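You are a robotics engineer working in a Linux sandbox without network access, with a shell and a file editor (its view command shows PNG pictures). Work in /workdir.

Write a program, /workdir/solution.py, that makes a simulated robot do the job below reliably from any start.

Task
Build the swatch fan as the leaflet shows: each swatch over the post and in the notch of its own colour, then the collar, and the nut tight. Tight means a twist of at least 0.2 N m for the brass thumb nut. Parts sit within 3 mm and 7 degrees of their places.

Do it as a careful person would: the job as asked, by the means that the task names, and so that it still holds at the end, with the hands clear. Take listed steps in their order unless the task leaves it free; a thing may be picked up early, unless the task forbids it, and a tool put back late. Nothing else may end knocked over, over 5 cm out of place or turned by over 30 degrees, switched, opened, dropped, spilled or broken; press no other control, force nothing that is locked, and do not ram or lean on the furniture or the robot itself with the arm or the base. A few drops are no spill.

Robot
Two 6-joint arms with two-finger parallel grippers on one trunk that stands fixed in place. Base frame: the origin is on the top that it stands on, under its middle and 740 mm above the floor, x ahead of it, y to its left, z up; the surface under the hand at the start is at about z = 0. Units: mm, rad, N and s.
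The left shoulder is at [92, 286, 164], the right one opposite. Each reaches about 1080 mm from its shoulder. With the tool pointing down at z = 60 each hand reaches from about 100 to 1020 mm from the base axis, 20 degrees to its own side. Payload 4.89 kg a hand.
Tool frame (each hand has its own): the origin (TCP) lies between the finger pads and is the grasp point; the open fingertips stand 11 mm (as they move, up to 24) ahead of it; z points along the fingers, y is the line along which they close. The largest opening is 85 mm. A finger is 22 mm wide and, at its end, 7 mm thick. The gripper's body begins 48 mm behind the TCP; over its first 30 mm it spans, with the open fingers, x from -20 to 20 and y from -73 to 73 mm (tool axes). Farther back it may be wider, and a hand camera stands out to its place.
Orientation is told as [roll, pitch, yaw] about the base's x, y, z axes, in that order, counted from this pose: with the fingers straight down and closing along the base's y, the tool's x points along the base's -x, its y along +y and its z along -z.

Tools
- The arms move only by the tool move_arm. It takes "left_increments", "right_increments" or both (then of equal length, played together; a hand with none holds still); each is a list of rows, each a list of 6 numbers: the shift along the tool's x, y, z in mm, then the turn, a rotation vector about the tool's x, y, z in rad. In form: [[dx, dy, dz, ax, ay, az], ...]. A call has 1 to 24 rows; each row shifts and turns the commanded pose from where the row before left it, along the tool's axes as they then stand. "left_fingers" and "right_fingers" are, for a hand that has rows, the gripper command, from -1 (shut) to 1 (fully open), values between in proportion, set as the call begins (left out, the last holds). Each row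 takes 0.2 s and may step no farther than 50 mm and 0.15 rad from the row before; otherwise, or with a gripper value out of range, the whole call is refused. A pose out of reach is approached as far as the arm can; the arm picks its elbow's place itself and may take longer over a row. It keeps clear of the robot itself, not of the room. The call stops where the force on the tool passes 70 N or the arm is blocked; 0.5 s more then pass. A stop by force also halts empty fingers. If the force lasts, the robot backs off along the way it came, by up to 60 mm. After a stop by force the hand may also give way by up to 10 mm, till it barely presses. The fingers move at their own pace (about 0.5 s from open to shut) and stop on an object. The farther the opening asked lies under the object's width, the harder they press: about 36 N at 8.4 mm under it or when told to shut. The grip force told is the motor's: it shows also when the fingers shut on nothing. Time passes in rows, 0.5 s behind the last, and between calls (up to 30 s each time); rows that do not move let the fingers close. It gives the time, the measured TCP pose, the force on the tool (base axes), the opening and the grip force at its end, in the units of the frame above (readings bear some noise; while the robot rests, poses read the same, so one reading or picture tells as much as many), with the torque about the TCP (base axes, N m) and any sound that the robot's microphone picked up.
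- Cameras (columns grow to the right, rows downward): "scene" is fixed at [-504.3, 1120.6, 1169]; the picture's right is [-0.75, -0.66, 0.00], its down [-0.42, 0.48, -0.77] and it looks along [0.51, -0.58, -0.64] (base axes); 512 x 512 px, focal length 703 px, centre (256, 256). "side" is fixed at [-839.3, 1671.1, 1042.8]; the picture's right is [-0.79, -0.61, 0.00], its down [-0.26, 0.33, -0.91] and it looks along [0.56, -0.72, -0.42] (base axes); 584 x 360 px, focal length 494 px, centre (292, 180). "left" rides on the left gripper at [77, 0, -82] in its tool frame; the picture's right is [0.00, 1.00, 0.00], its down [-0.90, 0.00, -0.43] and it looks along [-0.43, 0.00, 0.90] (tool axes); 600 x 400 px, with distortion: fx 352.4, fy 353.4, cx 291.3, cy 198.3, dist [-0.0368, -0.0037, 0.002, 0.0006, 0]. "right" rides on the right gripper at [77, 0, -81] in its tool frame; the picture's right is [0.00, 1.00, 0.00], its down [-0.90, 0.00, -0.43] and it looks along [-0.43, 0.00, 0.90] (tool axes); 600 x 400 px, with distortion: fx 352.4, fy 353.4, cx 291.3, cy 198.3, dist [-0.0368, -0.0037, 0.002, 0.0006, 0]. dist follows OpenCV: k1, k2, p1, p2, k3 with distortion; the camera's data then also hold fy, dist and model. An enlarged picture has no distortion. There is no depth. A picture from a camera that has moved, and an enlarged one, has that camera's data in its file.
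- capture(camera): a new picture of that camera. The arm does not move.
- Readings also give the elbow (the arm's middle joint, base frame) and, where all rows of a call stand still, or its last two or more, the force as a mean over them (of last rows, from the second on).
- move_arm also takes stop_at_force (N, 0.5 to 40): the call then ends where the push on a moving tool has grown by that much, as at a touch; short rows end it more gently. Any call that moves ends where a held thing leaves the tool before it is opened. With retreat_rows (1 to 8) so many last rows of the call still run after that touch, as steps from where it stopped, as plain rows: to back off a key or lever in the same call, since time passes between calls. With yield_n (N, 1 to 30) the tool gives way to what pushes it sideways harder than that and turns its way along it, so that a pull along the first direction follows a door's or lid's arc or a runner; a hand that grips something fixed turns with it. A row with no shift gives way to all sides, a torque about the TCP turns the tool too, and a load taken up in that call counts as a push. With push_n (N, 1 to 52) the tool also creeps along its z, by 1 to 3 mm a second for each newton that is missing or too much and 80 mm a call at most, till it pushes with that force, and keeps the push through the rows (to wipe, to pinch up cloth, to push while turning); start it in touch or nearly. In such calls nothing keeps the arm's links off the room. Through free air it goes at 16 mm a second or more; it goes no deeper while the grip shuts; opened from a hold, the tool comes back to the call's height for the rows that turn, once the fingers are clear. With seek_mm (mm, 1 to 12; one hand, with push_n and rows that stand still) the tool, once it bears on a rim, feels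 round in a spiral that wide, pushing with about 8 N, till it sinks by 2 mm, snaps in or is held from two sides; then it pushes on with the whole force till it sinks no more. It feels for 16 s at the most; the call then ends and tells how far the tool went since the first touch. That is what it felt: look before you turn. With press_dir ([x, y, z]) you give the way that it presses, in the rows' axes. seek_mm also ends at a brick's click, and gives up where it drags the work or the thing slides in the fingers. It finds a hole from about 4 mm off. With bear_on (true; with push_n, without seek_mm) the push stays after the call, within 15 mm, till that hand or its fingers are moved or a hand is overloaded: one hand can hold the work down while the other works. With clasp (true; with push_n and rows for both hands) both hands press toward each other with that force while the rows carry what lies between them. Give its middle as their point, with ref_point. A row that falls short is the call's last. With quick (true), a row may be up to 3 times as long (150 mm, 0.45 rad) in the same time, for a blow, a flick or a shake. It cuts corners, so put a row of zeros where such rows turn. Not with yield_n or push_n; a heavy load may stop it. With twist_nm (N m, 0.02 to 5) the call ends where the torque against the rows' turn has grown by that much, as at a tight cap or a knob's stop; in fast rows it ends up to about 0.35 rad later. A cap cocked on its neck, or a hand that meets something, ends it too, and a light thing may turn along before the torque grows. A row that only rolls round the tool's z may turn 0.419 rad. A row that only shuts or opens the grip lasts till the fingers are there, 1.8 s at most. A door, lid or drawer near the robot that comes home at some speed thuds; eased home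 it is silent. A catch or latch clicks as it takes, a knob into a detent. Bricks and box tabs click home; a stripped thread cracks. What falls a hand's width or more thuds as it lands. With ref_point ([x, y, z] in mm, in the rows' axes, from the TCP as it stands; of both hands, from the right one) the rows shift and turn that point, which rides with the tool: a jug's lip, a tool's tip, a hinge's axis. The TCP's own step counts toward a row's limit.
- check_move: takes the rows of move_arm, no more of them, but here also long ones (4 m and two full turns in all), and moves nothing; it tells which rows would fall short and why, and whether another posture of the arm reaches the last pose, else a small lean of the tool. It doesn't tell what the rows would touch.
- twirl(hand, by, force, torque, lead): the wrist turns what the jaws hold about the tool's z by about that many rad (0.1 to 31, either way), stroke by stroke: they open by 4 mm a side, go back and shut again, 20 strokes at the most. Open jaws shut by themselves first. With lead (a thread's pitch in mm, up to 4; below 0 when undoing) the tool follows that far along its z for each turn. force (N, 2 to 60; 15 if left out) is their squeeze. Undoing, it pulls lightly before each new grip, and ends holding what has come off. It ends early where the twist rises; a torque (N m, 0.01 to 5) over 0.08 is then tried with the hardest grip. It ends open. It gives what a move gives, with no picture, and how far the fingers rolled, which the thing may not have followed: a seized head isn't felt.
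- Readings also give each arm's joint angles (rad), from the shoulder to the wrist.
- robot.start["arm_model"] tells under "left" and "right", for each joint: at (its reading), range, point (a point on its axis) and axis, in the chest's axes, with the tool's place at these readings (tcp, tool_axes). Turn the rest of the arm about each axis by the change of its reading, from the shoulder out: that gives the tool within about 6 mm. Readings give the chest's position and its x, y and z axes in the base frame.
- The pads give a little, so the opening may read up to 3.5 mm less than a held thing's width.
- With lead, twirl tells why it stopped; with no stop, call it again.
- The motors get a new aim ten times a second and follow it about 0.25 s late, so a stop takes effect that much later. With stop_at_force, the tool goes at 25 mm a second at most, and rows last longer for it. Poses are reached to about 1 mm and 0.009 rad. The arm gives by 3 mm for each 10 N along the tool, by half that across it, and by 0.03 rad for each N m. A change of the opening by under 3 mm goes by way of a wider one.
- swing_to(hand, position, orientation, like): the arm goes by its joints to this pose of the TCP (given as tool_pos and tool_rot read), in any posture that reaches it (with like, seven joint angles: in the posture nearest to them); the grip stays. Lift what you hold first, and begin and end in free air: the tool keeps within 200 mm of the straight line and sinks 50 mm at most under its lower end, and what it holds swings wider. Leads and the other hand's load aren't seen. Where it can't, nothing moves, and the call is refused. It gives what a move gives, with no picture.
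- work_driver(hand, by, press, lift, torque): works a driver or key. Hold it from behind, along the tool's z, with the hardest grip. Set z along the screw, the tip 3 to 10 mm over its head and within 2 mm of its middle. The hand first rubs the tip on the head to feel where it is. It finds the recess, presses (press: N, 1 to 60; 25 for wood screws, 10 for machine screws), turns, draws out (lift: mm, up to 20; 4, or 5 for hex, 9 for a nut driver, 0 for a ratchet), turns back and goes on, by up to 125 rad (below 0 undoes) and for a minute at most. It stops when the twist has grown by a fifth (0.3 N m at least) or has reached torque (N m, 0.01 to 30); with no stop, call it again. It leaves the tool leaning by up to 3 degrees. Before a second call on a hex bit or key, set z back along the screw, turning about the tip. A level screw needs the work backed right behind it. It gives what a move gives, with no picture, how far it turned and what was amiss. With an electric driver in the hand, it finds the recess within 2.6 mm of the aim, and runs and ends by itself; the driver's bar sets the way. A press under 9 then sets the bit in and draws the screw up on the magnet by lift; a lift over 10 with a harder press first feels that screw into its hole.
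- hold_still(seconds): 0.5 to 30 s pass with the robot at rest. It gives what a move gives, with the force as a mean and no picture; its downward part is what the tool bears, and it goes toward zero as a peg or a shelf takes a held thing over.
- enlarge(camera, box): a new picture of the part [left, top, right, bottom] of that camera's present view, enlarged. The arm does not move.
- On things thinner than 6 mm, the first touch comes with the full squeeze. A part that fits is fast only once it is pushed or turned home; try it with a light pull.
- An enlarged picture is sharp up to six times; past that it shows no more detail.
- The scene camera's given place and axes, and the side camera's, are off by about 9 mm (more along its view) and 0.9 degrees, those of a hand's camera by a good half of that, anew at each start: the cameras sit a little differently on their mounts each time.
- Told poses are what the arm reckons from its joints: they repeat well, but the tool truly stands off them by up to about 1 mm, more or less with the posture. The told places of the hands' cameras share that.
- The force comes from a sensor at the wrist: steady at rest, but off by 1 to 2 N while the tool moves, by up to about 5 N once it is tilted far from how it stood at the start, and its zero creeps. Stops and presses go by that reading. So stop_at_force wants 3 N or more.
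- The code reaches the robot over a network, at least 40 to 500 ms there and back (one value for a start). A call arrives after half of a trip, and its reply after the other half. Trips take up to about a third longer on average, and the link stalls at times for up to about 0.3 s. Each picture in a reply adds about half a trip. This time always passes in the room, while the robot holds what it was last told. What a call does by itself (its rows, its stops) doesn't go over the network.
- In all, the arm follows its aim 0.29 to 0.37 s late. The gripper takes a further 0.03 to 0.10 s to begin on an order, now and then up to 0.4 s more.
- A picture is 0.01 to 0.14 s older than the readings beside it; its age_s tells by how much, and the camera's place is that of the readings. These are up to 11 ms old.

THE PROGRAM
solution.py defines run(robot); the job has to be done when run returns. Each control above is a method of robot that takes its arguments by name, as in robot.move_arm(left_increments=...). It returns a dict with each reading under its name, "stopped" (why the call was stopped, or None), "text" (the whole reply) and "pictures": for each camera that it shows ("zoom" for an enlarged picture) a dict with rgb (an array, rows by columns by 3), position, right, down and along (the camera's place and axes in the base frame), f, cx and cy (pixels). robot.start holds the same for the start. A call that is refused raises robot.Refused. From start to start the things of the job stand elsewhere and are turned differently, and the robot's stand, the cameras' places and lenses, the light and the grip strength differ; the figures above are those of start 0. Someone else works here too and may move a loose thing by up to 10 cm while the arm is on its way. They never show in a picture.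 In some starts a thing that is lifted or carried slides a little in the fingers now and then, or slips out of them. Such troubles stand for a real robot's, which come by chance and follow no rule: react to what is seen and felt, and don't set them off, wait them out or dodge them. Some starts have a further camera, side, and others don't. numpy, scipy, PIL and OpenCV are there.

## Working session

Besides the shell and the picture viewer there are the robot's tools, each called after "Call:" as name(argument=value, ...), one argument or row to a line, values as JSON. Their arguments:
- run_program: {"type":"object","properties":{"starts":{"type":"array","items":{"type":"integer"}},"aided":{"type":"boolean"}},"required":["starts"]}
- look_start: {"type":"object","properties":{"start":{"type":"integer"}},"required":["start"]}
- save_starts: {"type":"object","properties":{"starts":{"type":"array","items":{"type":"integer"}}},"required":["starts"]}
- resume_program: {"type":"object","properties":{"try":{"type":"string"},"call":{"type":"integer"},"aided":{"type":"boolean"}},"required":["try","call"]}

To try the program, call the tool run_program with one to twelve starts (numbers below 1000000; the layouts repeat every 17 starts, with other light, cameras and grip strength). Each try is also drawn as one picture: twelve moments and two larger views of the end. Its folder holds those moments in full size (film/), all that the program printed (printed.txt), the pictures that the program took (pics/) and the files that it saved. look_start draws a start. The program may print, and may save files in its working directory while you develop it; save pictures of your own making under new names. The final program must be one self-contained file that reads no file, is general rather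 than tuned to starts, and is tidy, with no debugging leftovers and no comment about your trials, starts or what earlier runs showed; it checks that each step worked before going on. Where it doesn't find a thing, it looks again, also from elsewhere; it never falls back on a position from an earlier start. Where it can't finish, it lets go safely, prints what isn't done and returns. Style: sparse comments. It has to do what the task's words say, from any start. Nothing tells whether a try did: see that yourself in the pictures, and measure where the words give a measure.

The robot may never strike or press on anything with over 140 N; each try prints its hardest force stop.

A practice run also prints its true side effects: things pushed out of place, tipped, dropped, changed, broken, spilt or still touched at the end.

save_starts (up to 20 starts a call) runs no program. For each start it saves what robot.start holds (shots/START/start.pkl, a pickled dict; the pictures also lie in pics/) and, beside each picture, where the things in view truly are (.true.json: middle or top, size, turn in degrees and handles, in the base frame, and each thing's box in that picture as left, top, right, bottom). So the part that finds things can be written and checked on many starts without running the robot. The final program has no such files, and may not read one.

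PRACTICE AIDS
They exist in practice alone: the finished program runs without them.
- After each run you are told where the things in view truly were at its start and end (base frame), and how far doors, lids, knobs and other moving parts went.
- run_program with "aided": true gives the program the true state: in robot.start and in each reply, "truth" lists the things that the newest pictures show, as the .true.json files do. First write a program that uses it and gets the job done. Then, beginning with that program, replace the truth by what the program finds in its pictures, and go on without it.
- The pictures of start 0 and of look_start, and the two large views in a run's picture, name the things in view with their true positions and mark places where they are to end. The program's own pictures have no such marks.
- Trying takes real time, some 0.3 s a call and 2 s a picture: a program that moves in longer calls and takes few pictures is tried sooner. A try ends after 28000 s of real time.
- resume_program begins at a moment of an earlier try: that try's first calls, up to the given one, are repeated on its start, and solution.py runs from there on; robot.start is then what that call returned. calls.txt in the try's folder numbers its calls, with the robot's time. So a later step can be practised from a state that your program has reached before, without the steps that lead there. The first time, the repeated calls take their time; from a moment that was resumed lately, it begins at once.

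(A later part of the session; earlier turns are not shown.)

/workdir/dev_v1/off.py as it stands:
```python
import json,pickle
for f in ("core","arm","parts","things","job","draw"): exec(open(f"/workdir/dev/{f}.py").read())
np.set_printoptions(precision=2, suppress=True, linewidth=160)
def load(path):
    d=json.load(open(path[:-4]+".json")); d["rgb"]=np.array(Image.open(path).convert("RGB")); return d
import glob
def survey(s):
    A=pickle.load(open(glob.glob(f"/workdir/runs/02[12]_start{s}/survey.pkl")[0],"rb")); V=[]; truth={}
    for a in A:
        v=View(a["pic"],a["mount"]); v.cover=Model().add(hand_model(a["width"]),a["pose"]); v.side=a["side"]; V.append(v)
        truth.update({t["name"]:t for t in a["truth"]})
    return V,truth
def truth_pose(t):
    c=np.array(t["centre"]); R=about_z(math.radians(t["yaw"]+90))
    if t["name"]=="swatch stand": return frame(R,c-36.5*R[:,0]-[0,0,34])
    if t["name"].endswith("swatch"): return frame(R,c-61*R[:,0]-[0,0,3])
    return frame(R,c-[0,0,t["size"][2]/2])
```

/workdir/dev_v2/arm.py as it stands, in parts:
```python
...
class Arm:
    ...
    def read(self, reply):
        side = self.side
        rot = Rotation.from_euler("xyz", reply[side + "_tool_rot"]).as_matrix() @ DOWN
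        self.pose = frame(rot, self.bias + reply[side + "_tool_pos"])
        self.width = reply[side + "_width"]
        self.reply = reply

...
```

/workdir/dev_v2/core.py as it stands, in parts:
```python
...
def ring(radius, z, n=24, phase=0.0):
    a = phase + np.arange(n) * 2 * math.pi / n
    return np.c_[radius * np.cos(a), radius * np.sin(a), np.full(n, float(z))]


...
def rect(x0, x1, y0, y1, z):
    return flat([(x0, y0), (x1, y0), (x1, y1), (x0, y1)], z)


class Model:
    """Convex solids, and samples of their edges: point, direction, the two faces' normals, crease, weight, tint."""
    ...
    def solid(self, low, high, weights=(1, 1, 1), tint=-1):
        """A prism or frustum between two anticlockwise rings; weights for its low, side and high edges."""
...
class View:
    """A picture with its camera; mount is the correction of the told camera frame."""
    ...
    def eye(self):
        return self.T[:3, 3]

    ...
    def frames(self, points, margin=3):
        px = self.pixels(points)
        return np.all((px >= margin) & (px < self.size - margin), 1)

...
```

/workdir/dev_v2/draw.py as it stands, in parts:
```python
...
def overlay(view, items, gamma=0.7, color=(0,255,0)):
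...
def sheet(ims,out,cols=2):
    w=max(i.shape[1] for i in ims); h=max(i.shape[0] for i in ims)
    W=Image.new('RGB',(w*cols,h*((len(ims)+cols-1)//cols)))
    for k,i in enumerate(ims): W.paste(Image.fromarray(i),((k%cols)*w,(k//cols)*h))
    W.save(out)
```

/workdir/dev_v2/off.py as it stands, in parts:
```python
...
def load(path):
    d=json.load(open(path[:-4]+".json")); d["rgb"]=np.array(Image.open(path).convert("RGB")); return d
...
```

View /tmp/a.jpg

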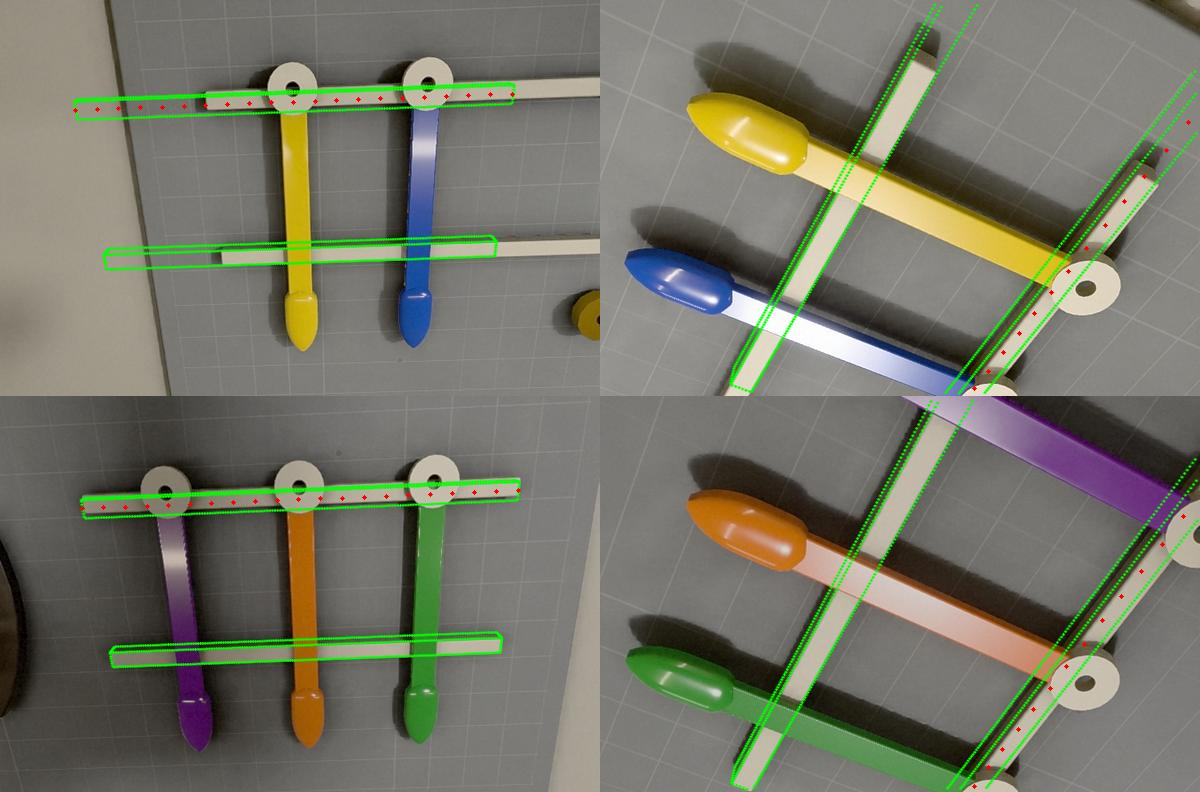

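```bash
cd /workdir && cat > /tmp/t7.py <<'EOF'
exec(open('/workdir/dev/off.py').read())
ims=[]
m=Model(4).solid(ring(55,0),ring(55,50)).solid(rect(-130,70,-30,30,95),rect(-130,70,-30,30,120))
for f in ['start0/pics/000_scene.png']+sorted(glob.glob('runs/033_start14/pics/*t.png')):
    v=View(load(f))
    if v.frames(np.array([[40,0,90.]]),30)[0] and len(ims)<6: ims.append(overlay(v,[(m,np.eye(4))])); print(f,v.eye)
im=np.array(Image.open('runs/033_start14/film/'+sorted(__import__('os').listdir('runs/033_start14/film'))[8]).convert('RGB')); ims.append(im)
sheet(ims,'/tmp/a.jpg',3)
EOF
python3 /tmp/t7.py
```

```text
start0/pics/000_scene.png [-504.3 1120.6 1169. ]
runs/033_start14/pics/133_left.png [243.7 329.2 328.6]
runs/033_start14/pics/357_left.png [469.4 195.7 348.1]
```

View /tmp/a.jpg

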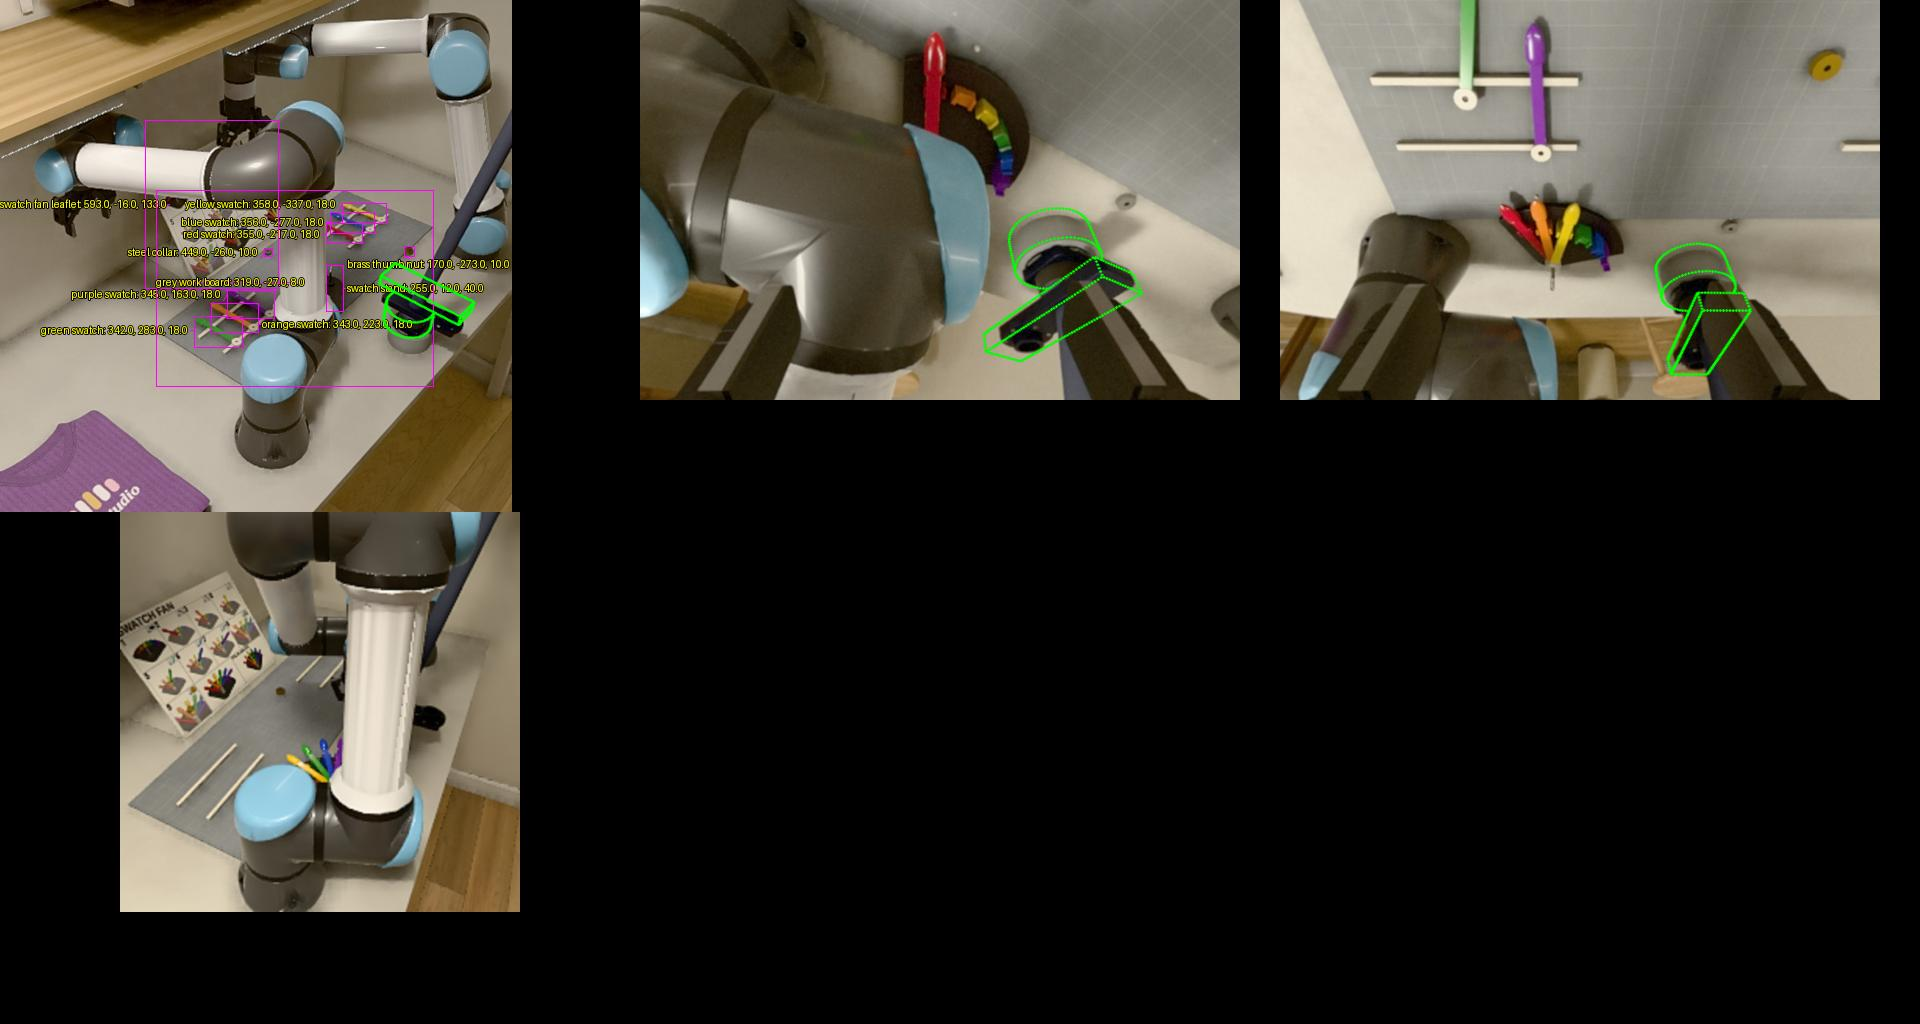

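```bash
cd /workdir; ls; wc -l dev/*.py; cat dev/mk.py
```

```text
dev
dev_v1
dev_v2
pics
runs
shots
solution.py
start0
   320 dev/arm.py
   149 dev/arm_old.py
    48 dev/base.py
    33 dev/bench.py
    37 dev/bundle.py
   404 dev/core.py
   237 dev/core_old.py
    16 dev/draw.py
    14 dev/exp.py
     7 dev/fit2.py
    33 dev/fit3.py
    13 dev/fit4.py
    30 dev/fit5.py
    30 dev/fitstand.py
   121 dev/hooks.py
   418 dev/job.py
     4 dev/mk.py
    38 dev/mock.py
    20 dev/off.py
    42 dev/paramfit.py
    67 dev/parts.py
   116 dev/parts_old.py
    19 dev/reg.py
    15 dev/resume.py
     9 dev/sheet.py
    23 dev/t_cal.py
   167 dev/things.py
    37 dev/tri.py
    42 dev/x_drop.py
    59 dev/x_insert.py
    27 dev/x_nut.py
    59 dev/x_reach.py
    73 dev/x_seq.py
    26 dev/x_survey.py
    40 dev/x_wiggle.py
  2793 total
import sys
parts=["core","arm","parts","things","job"]+(["hooks"] if "-d" in sys.argv else [])+[a for a in sys.argv[1:] if not a.startswith("-")]
s="".join(open(f"/workdir/dev/{p}.py").read() for p in parts)
open("/workdir/solution.py","w").write(s); compile(s,"solution.py","exec"); print(len(s.splitlines()),"lines")
```

```bash
cd /workdir; cat dev/core.py
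```

```text
import copy
import math
from functools import cache, cached_property

import cv2
import numpy as np
from scipy.spatial.transform import Rotation

UP = np.array([0.0, 0.0, 1.0])
HUES = dict(red=(-5, 16), orange=(27, 13), yellow=(50, 12), green=(119, 35), blue=(224, 24), purple=(278, 26),
            brass=(44, 12))
TINTS = list(HUES) + ["pale", "dark"]
inv = np.linalg.inv
norm = np.linalg.norm


def unit(v):
    return v / norm(v, axis=-1, keepdims=True)


def wrap(a):
    return (a + math.pi) % (2 * math.pi) - math.pi


def best(scored):
    return max(scored, key=lambda pair: pair[1], default=(None, 0.0))


def ramp(x, zero, one):
    return np.clip((x - zero) / (one - zero), 0, 1)


def turn(vector):
    return cv2.Rodrigues(np.asarray(vector, float))[0]


def about_z(angle):
    return turn([0, 0, angle])


def frame(rot=np.eye(3), pos=(0, 0, 0)):
    T = np.eye(4)
    T[:3, :3], T[:3, 3] = rot, pos
    return T


def nudge(x):
    return frame(turn(x[3:6]), x[:3])


def shifted(T, by):
    return frame(T[:3, :3], T[:3, 3] + by)


def rotvec(rot):
    return Rotation.from_matrix(rot).as_rotvec()


def carry(T, points):
    return np.asarray(points, float) @ T[:3, :3].T + T[:3, 3]


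def ring(radius, z, n=24, phase=0.0):
    a = phase + np.arange(n) * 2 * math.pi / n
    return np.c_[radius * np.cos(a), radius * np.sin(a), np.full(n, float(z))]


def flat(corners, z):
    return np.c_[np.asarray(corners, float), np.full(len(corners), float(z))]


def rect(x0, x1, y0, y1, z):
    return flat([(x0, y0), (x1, y0), (x1, y1), (x0, y1)], z)


class Model:
    """Convex solids, and samples of their edges: point, direction, the two faces' normals, crease, weight, tint."""

    def __init__(self, step=1.2):
        self.step = step
        self.edges = np.zeros((0, 15))
        self.solids = []

    def edge(self, a, b, n1, n2, weight, tint=-1):
        n = max(1, int(norm(b - a) / self.step))
        points = a + (b - a) * ((np.arange(n) + 0.5) / n)[:, None]
        rest = np.r_[unit(b - a), n1, n2, float(tint < 0 and n1 @ n2 < 0.8), weight, tint]
        return np.c_[points, np.tile(rest, (n, 1))]

    def solid(self, low, high, weights=(1, 1, 1), tint=-1):
        """A prism or frustum between two anticlockwise rings; weights for its low, side and high edges."""
        n = len(low)
        sides = unit(np.cross(np.roll(low, -1, 0) - low, high - low))
        top = unit(np.cross(high - high.mean(0), np.roll(high, -1, 0) - high.mean(0)).sum(0))
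        rows = [self.edges]
        for i in range(n):
            j = (i + 1) % n
            for a, b, other, w in ((low[i], low[j], -top, weights[0]), (low[i], high[i], sides[i - 1], weights[1]),
                                   (high[i], high[j], top, weights[2])):
                if w:
                    rows.append(self.edge(a, b, sides[i], other, w, tint))
        self.edges = np.vstack(rows)
        normals = np.vstack([sides, top, -top])
        offsets = np.sum(normals * np.vstack([low, high[0], low[0]]), 1)
        self.solids.append((normals, offsets, np.vstack([low, high])))
        return self

    def body(self, low, high, colour, weight):
        """A coloured solid, of which only the outline counts."""
        return self.solid(low, high, (weight,) * 3, TINTS.index(colour))

    def lines(self, corners, facing, weight=1.0):
        for a, b in zip(corners[:-1], corners[1:]):
            rows = self.edge(np.array(a, float), np.array(b, float), facing, facing, weight)
            rows[:, 12] = 1.0
            self.edges = np.vstack([self.edges, rows])
        return self

    def circle(self, radius, z, weight=1.0, facing=UP):
        points = ring(radius, z, 32)
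        return self.lines(np.vstack([points, points[:1]]), facing, weight)

    def add(self, other, T=np.eye(4), weight=1.0):
        e = other.edges.copy()
        e[:, :3] = carry(T, e[:, :3])
        e[:, 3:12] = (e[:, 3:12].reshape(-1, 3) @ T[:3, :3].T).reshape(-1, 9)
        e[:, 13] *= weight
        self.edges = np.vstack([self.edges, e[e[:, 13] > 0]])
        for normals, offsets, corners in other.solids:
            normals = normals @ T[:3, :3].T
            self.solids.append((normals, offsets + normals @ T[:3, 3], carry(T, corners)))
        return self

    def hides(self, points, eye):
        ray = eye - points
        way = unit(ray)
        hidden = np.zeros(len(points), bool)
        for normals, offsets, corners in self.solids:
            middle = (corners.min(0) + corners.max(0)) / 2
            radius, gap = norm(corners - middle, axis=1).max(), eye - middle
            i = np.flatnonzero((gap @ gap - (way @ gap) ** 2 < radius ** 2) & ~hidden)
            if len(i):
                slope = ray[i] @ normals.T
                slope[np.abs(slope) < 1e-9] = 1e-9
                t = (offsets - 0.02 - (points[i] + 0.25 * way[i]) @ normals.T) / slope
                hidden[i] = np.where(slope < 0, t, 0).max(1) < np.where(slope > 0, t, 1).min(1)
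        return hidden

    def room(self, points):
        """Roughly how far these points keep from the solids."""
        return min(((points @ normals.T - offsets).max(1).min() for normals, offsets, _ in self.solids), default=math.inf)

    def visible(self, eye):
        e = self.edges
        ray = eye - e[:, :3]
        a, b = np.sum(ray * e[:, 6:9], 1) > 0, np.sum(ray * e[:, 9:12], 1) > 0
        e = e[(a != b) | (a & b & (e[:, 12] > 0))]
        return e[~self.hides(e[:, :3], eye)]


class View:
    """A picture with its camera; mount is the correction of the told camera frame."""

    def __init__(self, pic, mount=np.eye(4), white=None):
        self.rgb = np.ascontiguousarray(pic["rgb"])
        self.f = np.array([pic["f"], pic.get("fy", pic["f"])], float)
        self.c = np.array([pic["cx"], pic["cy"]], float)
        if pic.get("dist") is not None:
            K = np.array([[self.f[0], 0, self.c[0]], [0, self.f[1], self.c[1]], [0, 0, 1]])
            self.rgb = cv2.undistort(self.rgb, K, np.asarray(pic["dist"], float))
        u, _, v = np.linalg.svd(np.array([pic["right"], pic["down"], pic["along"]], float).T)
        self.told = frame(u @ v, pic["position"])
        self.T = self.told @ mount
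        self.cover = Model()
        self.white = self.grey_level() if white is None else white
        self.size = np.array(self.rgb.shape[1::-1])
        self.smooth = cv2.GaussianBlur(np.sqrt(self.rgb.astype(np.float32) / 255 + 0.01), (0, 0), 0.9)
        self.grain = np.median(norm((self.smooth[2:] - self.smooth[:-2])[::3, ::3], axis=2)) / 2 + 2e-4

    def grey_level(self):
        px = self.rgb[::4, ::4].reshape(-1, 3) + 1.0
        level = px.mean(1)
        grey = (level >= np.percentile(level, 40)) & (px.min(1) > 0.55 * px.max(1))
        return np.median(px[grey] / level[grey, None], 0) * np.median(level[grey]) if grey.any() else np.full(3, 128.0)

    @cached_property
    def tints(self):
        """How much each pixel shows of each of TINTS; last, whether it is in open view."""
        balanced = cv2.GaussianBlur((self.rgb / self.white).astype(np.float32), (0, 0), 0.8)
        hue, saturation, value = cv2.split(cv2.cvtColor(balanced, cv2.COLOR_RGB2HSV))
        vivid = ramp(saturation, 0.2, 0.45) * ramp(value, 0.25, 0.45)
        layers = [vivid * ramp(abs((hue - mid + 180) % 360 - 180), wide, 0.6 * wide) for mid, wide in HUES.values()]
        layers += [ramp(value, 0.6, 1.3) * ramp(saturation, 0.45, 0.25), ramp(value, 0.75, 0.35)]
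        clear = np.zeros(hue.shape, np.float32)
        clear[1:-1, 1:-1] = 1
        for _, _, corners in self.cover.solids:
            cv2.fillConvexPoly(clear, cv2.convexHull(self.pixels(corners).astype(np.int32)), 0)
        return np.dstack(layers + [np.ones_like(clear)]) * clear[..., None]

    def among(self, scene):
        view = copy.copy(self)
        view.tints = self.tints
        view.cover = Model().add(self.cover).add(scene)
        return view

    @property
    def eye(self):
        return self.T[:3, 3]

    def pixels(self, points, T=None):
        T = self.T if T is None else T
        d = (np.asarray(points, float) - T[:3, 3]) @ T[:3, :3]
        return self.c + self.f * d[..., :2] / np.maximum(d[..., 2:], 1.0) - 0.5

    def ray(self, pixel):
        d = (np.asarray(pixel, float) + 0.5 - self.c) / self.f
        return np.concatenate([d, np.ones(d.shape[:-1] + (1,))], -1) @ self.T[:3, :3].T

    def on_level(self, pixel, z):
        d = self.ray(pixel)
        return self.eye + d * (z - self.eye[2]) / d[..., 2:]

    def scale(self, point):
        return self.f[0] / norm(self.eye - point)

    def frames(self, points, margin=3):
        px = self.pixels(points)
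        return np.all((px >= margin) & (px < self.size - margin), 1)

    def shows(self, points, margin=3):
        return self.frames(points, margin) & ~self.cover.hides(points, self.eye)

    def tint(self, px, layer):
        u, v = np.moveaxis(np.clip(px + 0.5, 0, self.size - 1).astype(int), -1, 0)
        return self.tints[v, u, layer]

    def sample(self, px):
        px = px.astype(np.float32)
        return cv2.remap(self.smooth, px[..., 0], px[..., 1], cv2.INTER_LINEAR, borderMode=cv2.BORDER_REPLICATE)


def match_edges(view, model, T, reach):
    """For each visible edge sample, the nearest strong picture edge within reach (mm)."""
    e = model.visible(carry(inv(T), view.eye))
    e = e[view.frames(carry(T, e[:, :3]))]
    hidden = view.cover.hides(carry(T, e[:, :3]), view.eye)
    wanted, e = e[:, 13] @ (1 - 0.5 * hidden), e[~hidden]
    if len(e) < 3:
        return None
    points = carry(T, e[:, :3])
    px = view.pixels(points)
    along, out = (unit(view.pixels(points + 0.2 * d @ T[:3, :3].T) - px + 1e-9) for d in (e[:, 3:6], e[:, 6:9] + e[:, 9:12]))
    across = along[:, ::-1] * [1, -1]
    across *= np.where(np.sum(across * out, 1, keepdims=True) < 0, -1, 1)
    scale = view.scale(points.mean(0))
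    span = int(max(2.5, reach * scale)) + 2
    steps = np.arange(-span, span + 1.0)
    line = px[:, None] + steps[None, :, None] * across[:, None]
    wide = max(1.0, 0.2 * scale)
    profile = sum(view.sample(line + k * wide * along[:, None]) for k in (-1, -0.5, 0, 0.5, 1)) / 5
    grad = norm(profile[:, 2:] - profile[:, :-2], axis=2) / 2
    mid = grad[:, 1:-1]
    peak = (mid >= grad[:, :-2]) & (mid >= grad[:, 2:]) & (mid > 2 * view.grain)
    trust = np.ones(mid.shape)
    if (tinted := e[:, 14] >= 0).any():
        beyond = line[tinted, 2:-2] + max(3.0, 0.5 * scale) * across[tinted, None]
        trust[tinted] = 1 - 0.8 * view.tint(beyond, e[tinted, 14:].astype(int))
    score = peak * trust * np.sqrt(mid) * np.exp(-0.9 * (steps[2:-2] / (span - 1.5)) ** 2)
    k, i = score.argmax(1), np.arange(len(e))
    a, b, c = grad[i, k], grad[i, k + 1], grad[i, k + 2]
    shift = steps[k + 2] + (0.5 * (a - c) / np.minimum(a - 2 * b + c, -1e-9)).clip(-0.5, 0.5)
    strength = (score[i, k] > 0) * trust[i, k] * ramp(b, 1.5 * view.grain, 6 * view.grain + 0.008)
    return dict(view=view, points=e[:, :3], across=across, found=px + shift[:, None] * across, scale=scale,
                weight=e[:, 13] * strength, share=e[:, 13] * np.minimum(2 * strength, 1), wanted=wanted)


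def solve(errors, weights, spread, offset, soft):
    """Robust Gauss-Newton; spread and offset give a prior on each unknown."""
    x = np.zeros(len(spread))
    r0 = errors(x)
    h = np.minimum(spread, 1.0) * 1e-3
    J = np.array([(errors(np.eye(len(x))[i] * h[i]) - r0) / h[i] for i in range(len(x))]).T
    for _ in range(6):
        w = weights / (1 + ((r0 + J @ x) / soft) ** 2) ** 2 / (2 * soft) ** 2
        H = J.T @ (J * w[:, None]) + np.diag(spread ** -2.0)
        x = -np.linalg.solve(H, J.T @ (w * r0) + offset * spread ** -2.0)
    return x


def fit(views, model, T, spread, reaches=(3, 2, 1.2, 0.7, 0.4, 0.3), pivot=(0, 0, 0), slack=1e-3):
    """The pose of a model from its edges, and the share of them that the pictures bear out; a view may be off by slack."""
    spread = np.r_[spread, np.full(2 * len(views), slack)]
    total = np.zeros(len(spread))

    def moved(x):
        return T @ frame(pos=pivot) @ nudge(x) @ frame(pos=-np.array(pivot))

    def shift(x, i):
        return views[i].T[:3, :2] @ (total + x)[6 + 2 * i:8 + 2 * i]

    def errors(x):
        return np.concatenate([np.sum((views[i].pixels(carry(moved(x), m["points"]) + shift(x, i)) - m["found"]) * m["across"], 1)
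                               / m["scale"] for i, m in matches.items()])

    for reach in reaches:
        matches = {i: m for i, view in enumerate(views) if (m := match_edges(view, model, shifted(T, shift(0, i)), reach))}
        if not matches:
            return T, 0.0
        weights, shares, wanted, scales = (np.hstack([m[key] for m in matches.values()]) for key in ("weight", "share", "wanted", "scale"))
        x = solve(errors, weights, spread, total, max(0.5 * reach, 0.8 / scales.min()))
        good = np.abs(errors(x)) < max(0.2, 0.7 / scales.min())
        T, total = moved(x), total + x
    return T, float(shares @ good / wanted.sum())


def slide(view, model, poses, reach, keep=1):
    """The best of these poses with their scores, each also shifted across the picture by up to reach (mm)."""
    scale = max(view.scale(T[:3, 3]) for T in poses)
    shrink = min(1.0, 2.0 / scale)
    small = cv2.resize(view.smooth, None, fx=shrink, fy=shrink, interpolation=cv2.INTER_AREA)
    gx, gy = (cv2.Sobel(small, cv2.CV_32F, a, 1 - a) / 8 for a in (1, 0))
    soft = 3 * np.median(np.hypot(gx, gy)) + 0.004
    span = int(reach * scale * shrink) + 1
    maps = []
    for a in np.arange(12) * math.pi / 12:
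        across = norm(gx * math.cos(a) + gy * math.sin(a), axis=2)
        along = norm(gy * math.cos(a) - gx * math.sin(a), axis=2)
        response = cv2.GaussianBlur((across - along) / (np.hypot(across, along) + soft), (0, 0), 1.0)
        maps.append(np.pad(response, span))
    found = []
    for T in poses:
        e = model.visible(carry(inv(T), view.eye))
        points = carry(T, e[:, :3])
        seen = view.shows(points, 1.5 / shrink)
        if seen.sum() < 12:
            continue
        px = view.pixels(points[seen])
        along = view.pixels(points[seen] + 0.2 * e[seen, 3:6] @ T[:3, :3].T) - px
        bins = np.round(np.arctan2(-along[:, 0], along[:, 1]) * 12 / math.pi).astype(int) % 12
        score = np.zeros((2 * span + 1,) * 2, np.float32)
        for (u, v), b, w in zip(np.round((px + 0.5) * shrink - 0.5).astype(int), bins, e[seen, 13]):
            score += w * maps[b][v:v + 2 * span + 1, u:u + 2 * span + 1]
        v, u = np.unravel_index(score.argmax(), score.shape)
        mid = points[seen].mean(0)
        depth = (mid - view.eye) @ view.T[:3, 2]
        moved = view.eye + depth * view.ray(view.pixels(mid) + np.array([u - span, v - span]) / shrink)
        found.append((shifted(T, moved - mid), score[v, u] / (e[seen, 13].sum() + 10)))
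    return sorted(found, key=lambda f: -f[1])[:keep]


def likeness(views, probes, x):
    """How well each pose (x, y, z, yaw, pitch, roll) puts the probes (x, y, z, tint, weight) on their tints."""
    points = probes[:, :3] @ Rotation.from_euler("ZYX", x[:, 3:]).as_matrix().transpose(0, 2, 1) + x[:, None, :3]
    tint, weight = probes[:, 3].astype(int), probes[:, 4]
    got, wanted = 0.0, 0.3 * weight.clip(0).sum()
    for view in views:
        px = view.pixels(points)
        got, wanted = got + view.tint(px, tint) @ weight, wanted + view.tint(px, -1) @ weight.clip(0)
    return got / wanted


def search(views, probes, heights, tilt, allowed):
    """The pose whose colours the views bear out best, among the places that allowed() admits, and its score."""
    rng = np.random.default_rng(0)
    mid = np.median(probes[probes[:, 4] > 0, :3], 0)
    probes = probes - np.r_[mid, 0, 0]
    vivid = probes[(probes[:, 4] > 0) & (probes[:, 3] < len(HUES))]
    low, high = np.add(heights, mid[2])
    seeds = [np.zeros((0, 6))]
    for view in views:
        for tint in np.unique(vivid[:, 3]):
            spots, anchors = np.argwhere(view.tints[..., int(tint)] > 0.5)[:, ::-1], vivid[vivid[:, 3] == tint, :3]
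            if len(spots) > 8:
                n = 5000 * len(anchors) // len(vivid)
                angles = np.c_[rng.uniform(-math.pi, math.pi, n), tilt * rng.uniform(-1, 1, n) ** 3, np.zeros(n)]
                offset = Rotation.from_euler("ZYX", angles).apply(rng.choice(anchors, n))
                level = low + (high - low) * rng.random((n, 1)) ** 2 + offset[:, 2:]
                seeds.append(np.c_[view.on_level(rng.choice(spots, n), level) - offset, angles])
    x = np.vstack(seeds)
    for step in (8, 6, 4, 3, 2, 1.5, 1, 0.5, 0):
        x = x[allowed(x[:, :3]) & (x[:, 2] >= low) & (x[:, 2] <= high) & (abs(x[:, 4]) <= tilt)]
        if not len(x):
            return None, 0.0
        score = np.concatenate([likeness(views, probes, x[i:i + 2000]) for i in range(0, len(x), 2000)])
        top = x[np.argsort(-score)[:int(15 + 15 * step)]]
        noise = rng.normal(size=(1500, 6)) * step * [1, 1, 0, 0.015, 0.015 * (tilt > 0), 0]
        x = rng.choice(top, 1500) + noise
        x[:, :3] += unit(x[:, :3] - views[0].eye) * rng.normal(size=(1500, 1)) * 1.5 * step
        x = np.vstack([top, x])
    return frame(Rotation.from_euler("ZYX", top[0, 3:]).as_matrix(), top[0, :3]) @ frame(pos=-mid), float(score.max())


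def holes(view, z, keep=40):
    """Places on this level where a small dark spot lies in an even ring, the clearest first."""
    steps = np.arange(-420.0, 421.0)
    grid = np.dstack([*np.meshgrid(steps, steps), np.zeros((len(steps),) * 2)]) + view.on_level(view.size / 2, z)
    px = view.pixels(grid)
    grey = view.sample(px).mean(2)
    band = cv2.circle(np.zeros((15, 15), np.uint8), (7, 7), 7, 1)
    low, high = cv2.erode(grey, band), cv2.dilate(grey, band)
    score = (low - cv2.GaussianBlur(grey, (0, 0), 1.5)) / (high - low + 0.25 * low)
    peaks = (score > 0.1) & (score == cv2.dilate(score, np.ones((15, 15))))
    places = grid[peaks][np.argsort(-score[peaks])]
    return places[view.shows(places, 6)][:keep] if len(places) else places
```

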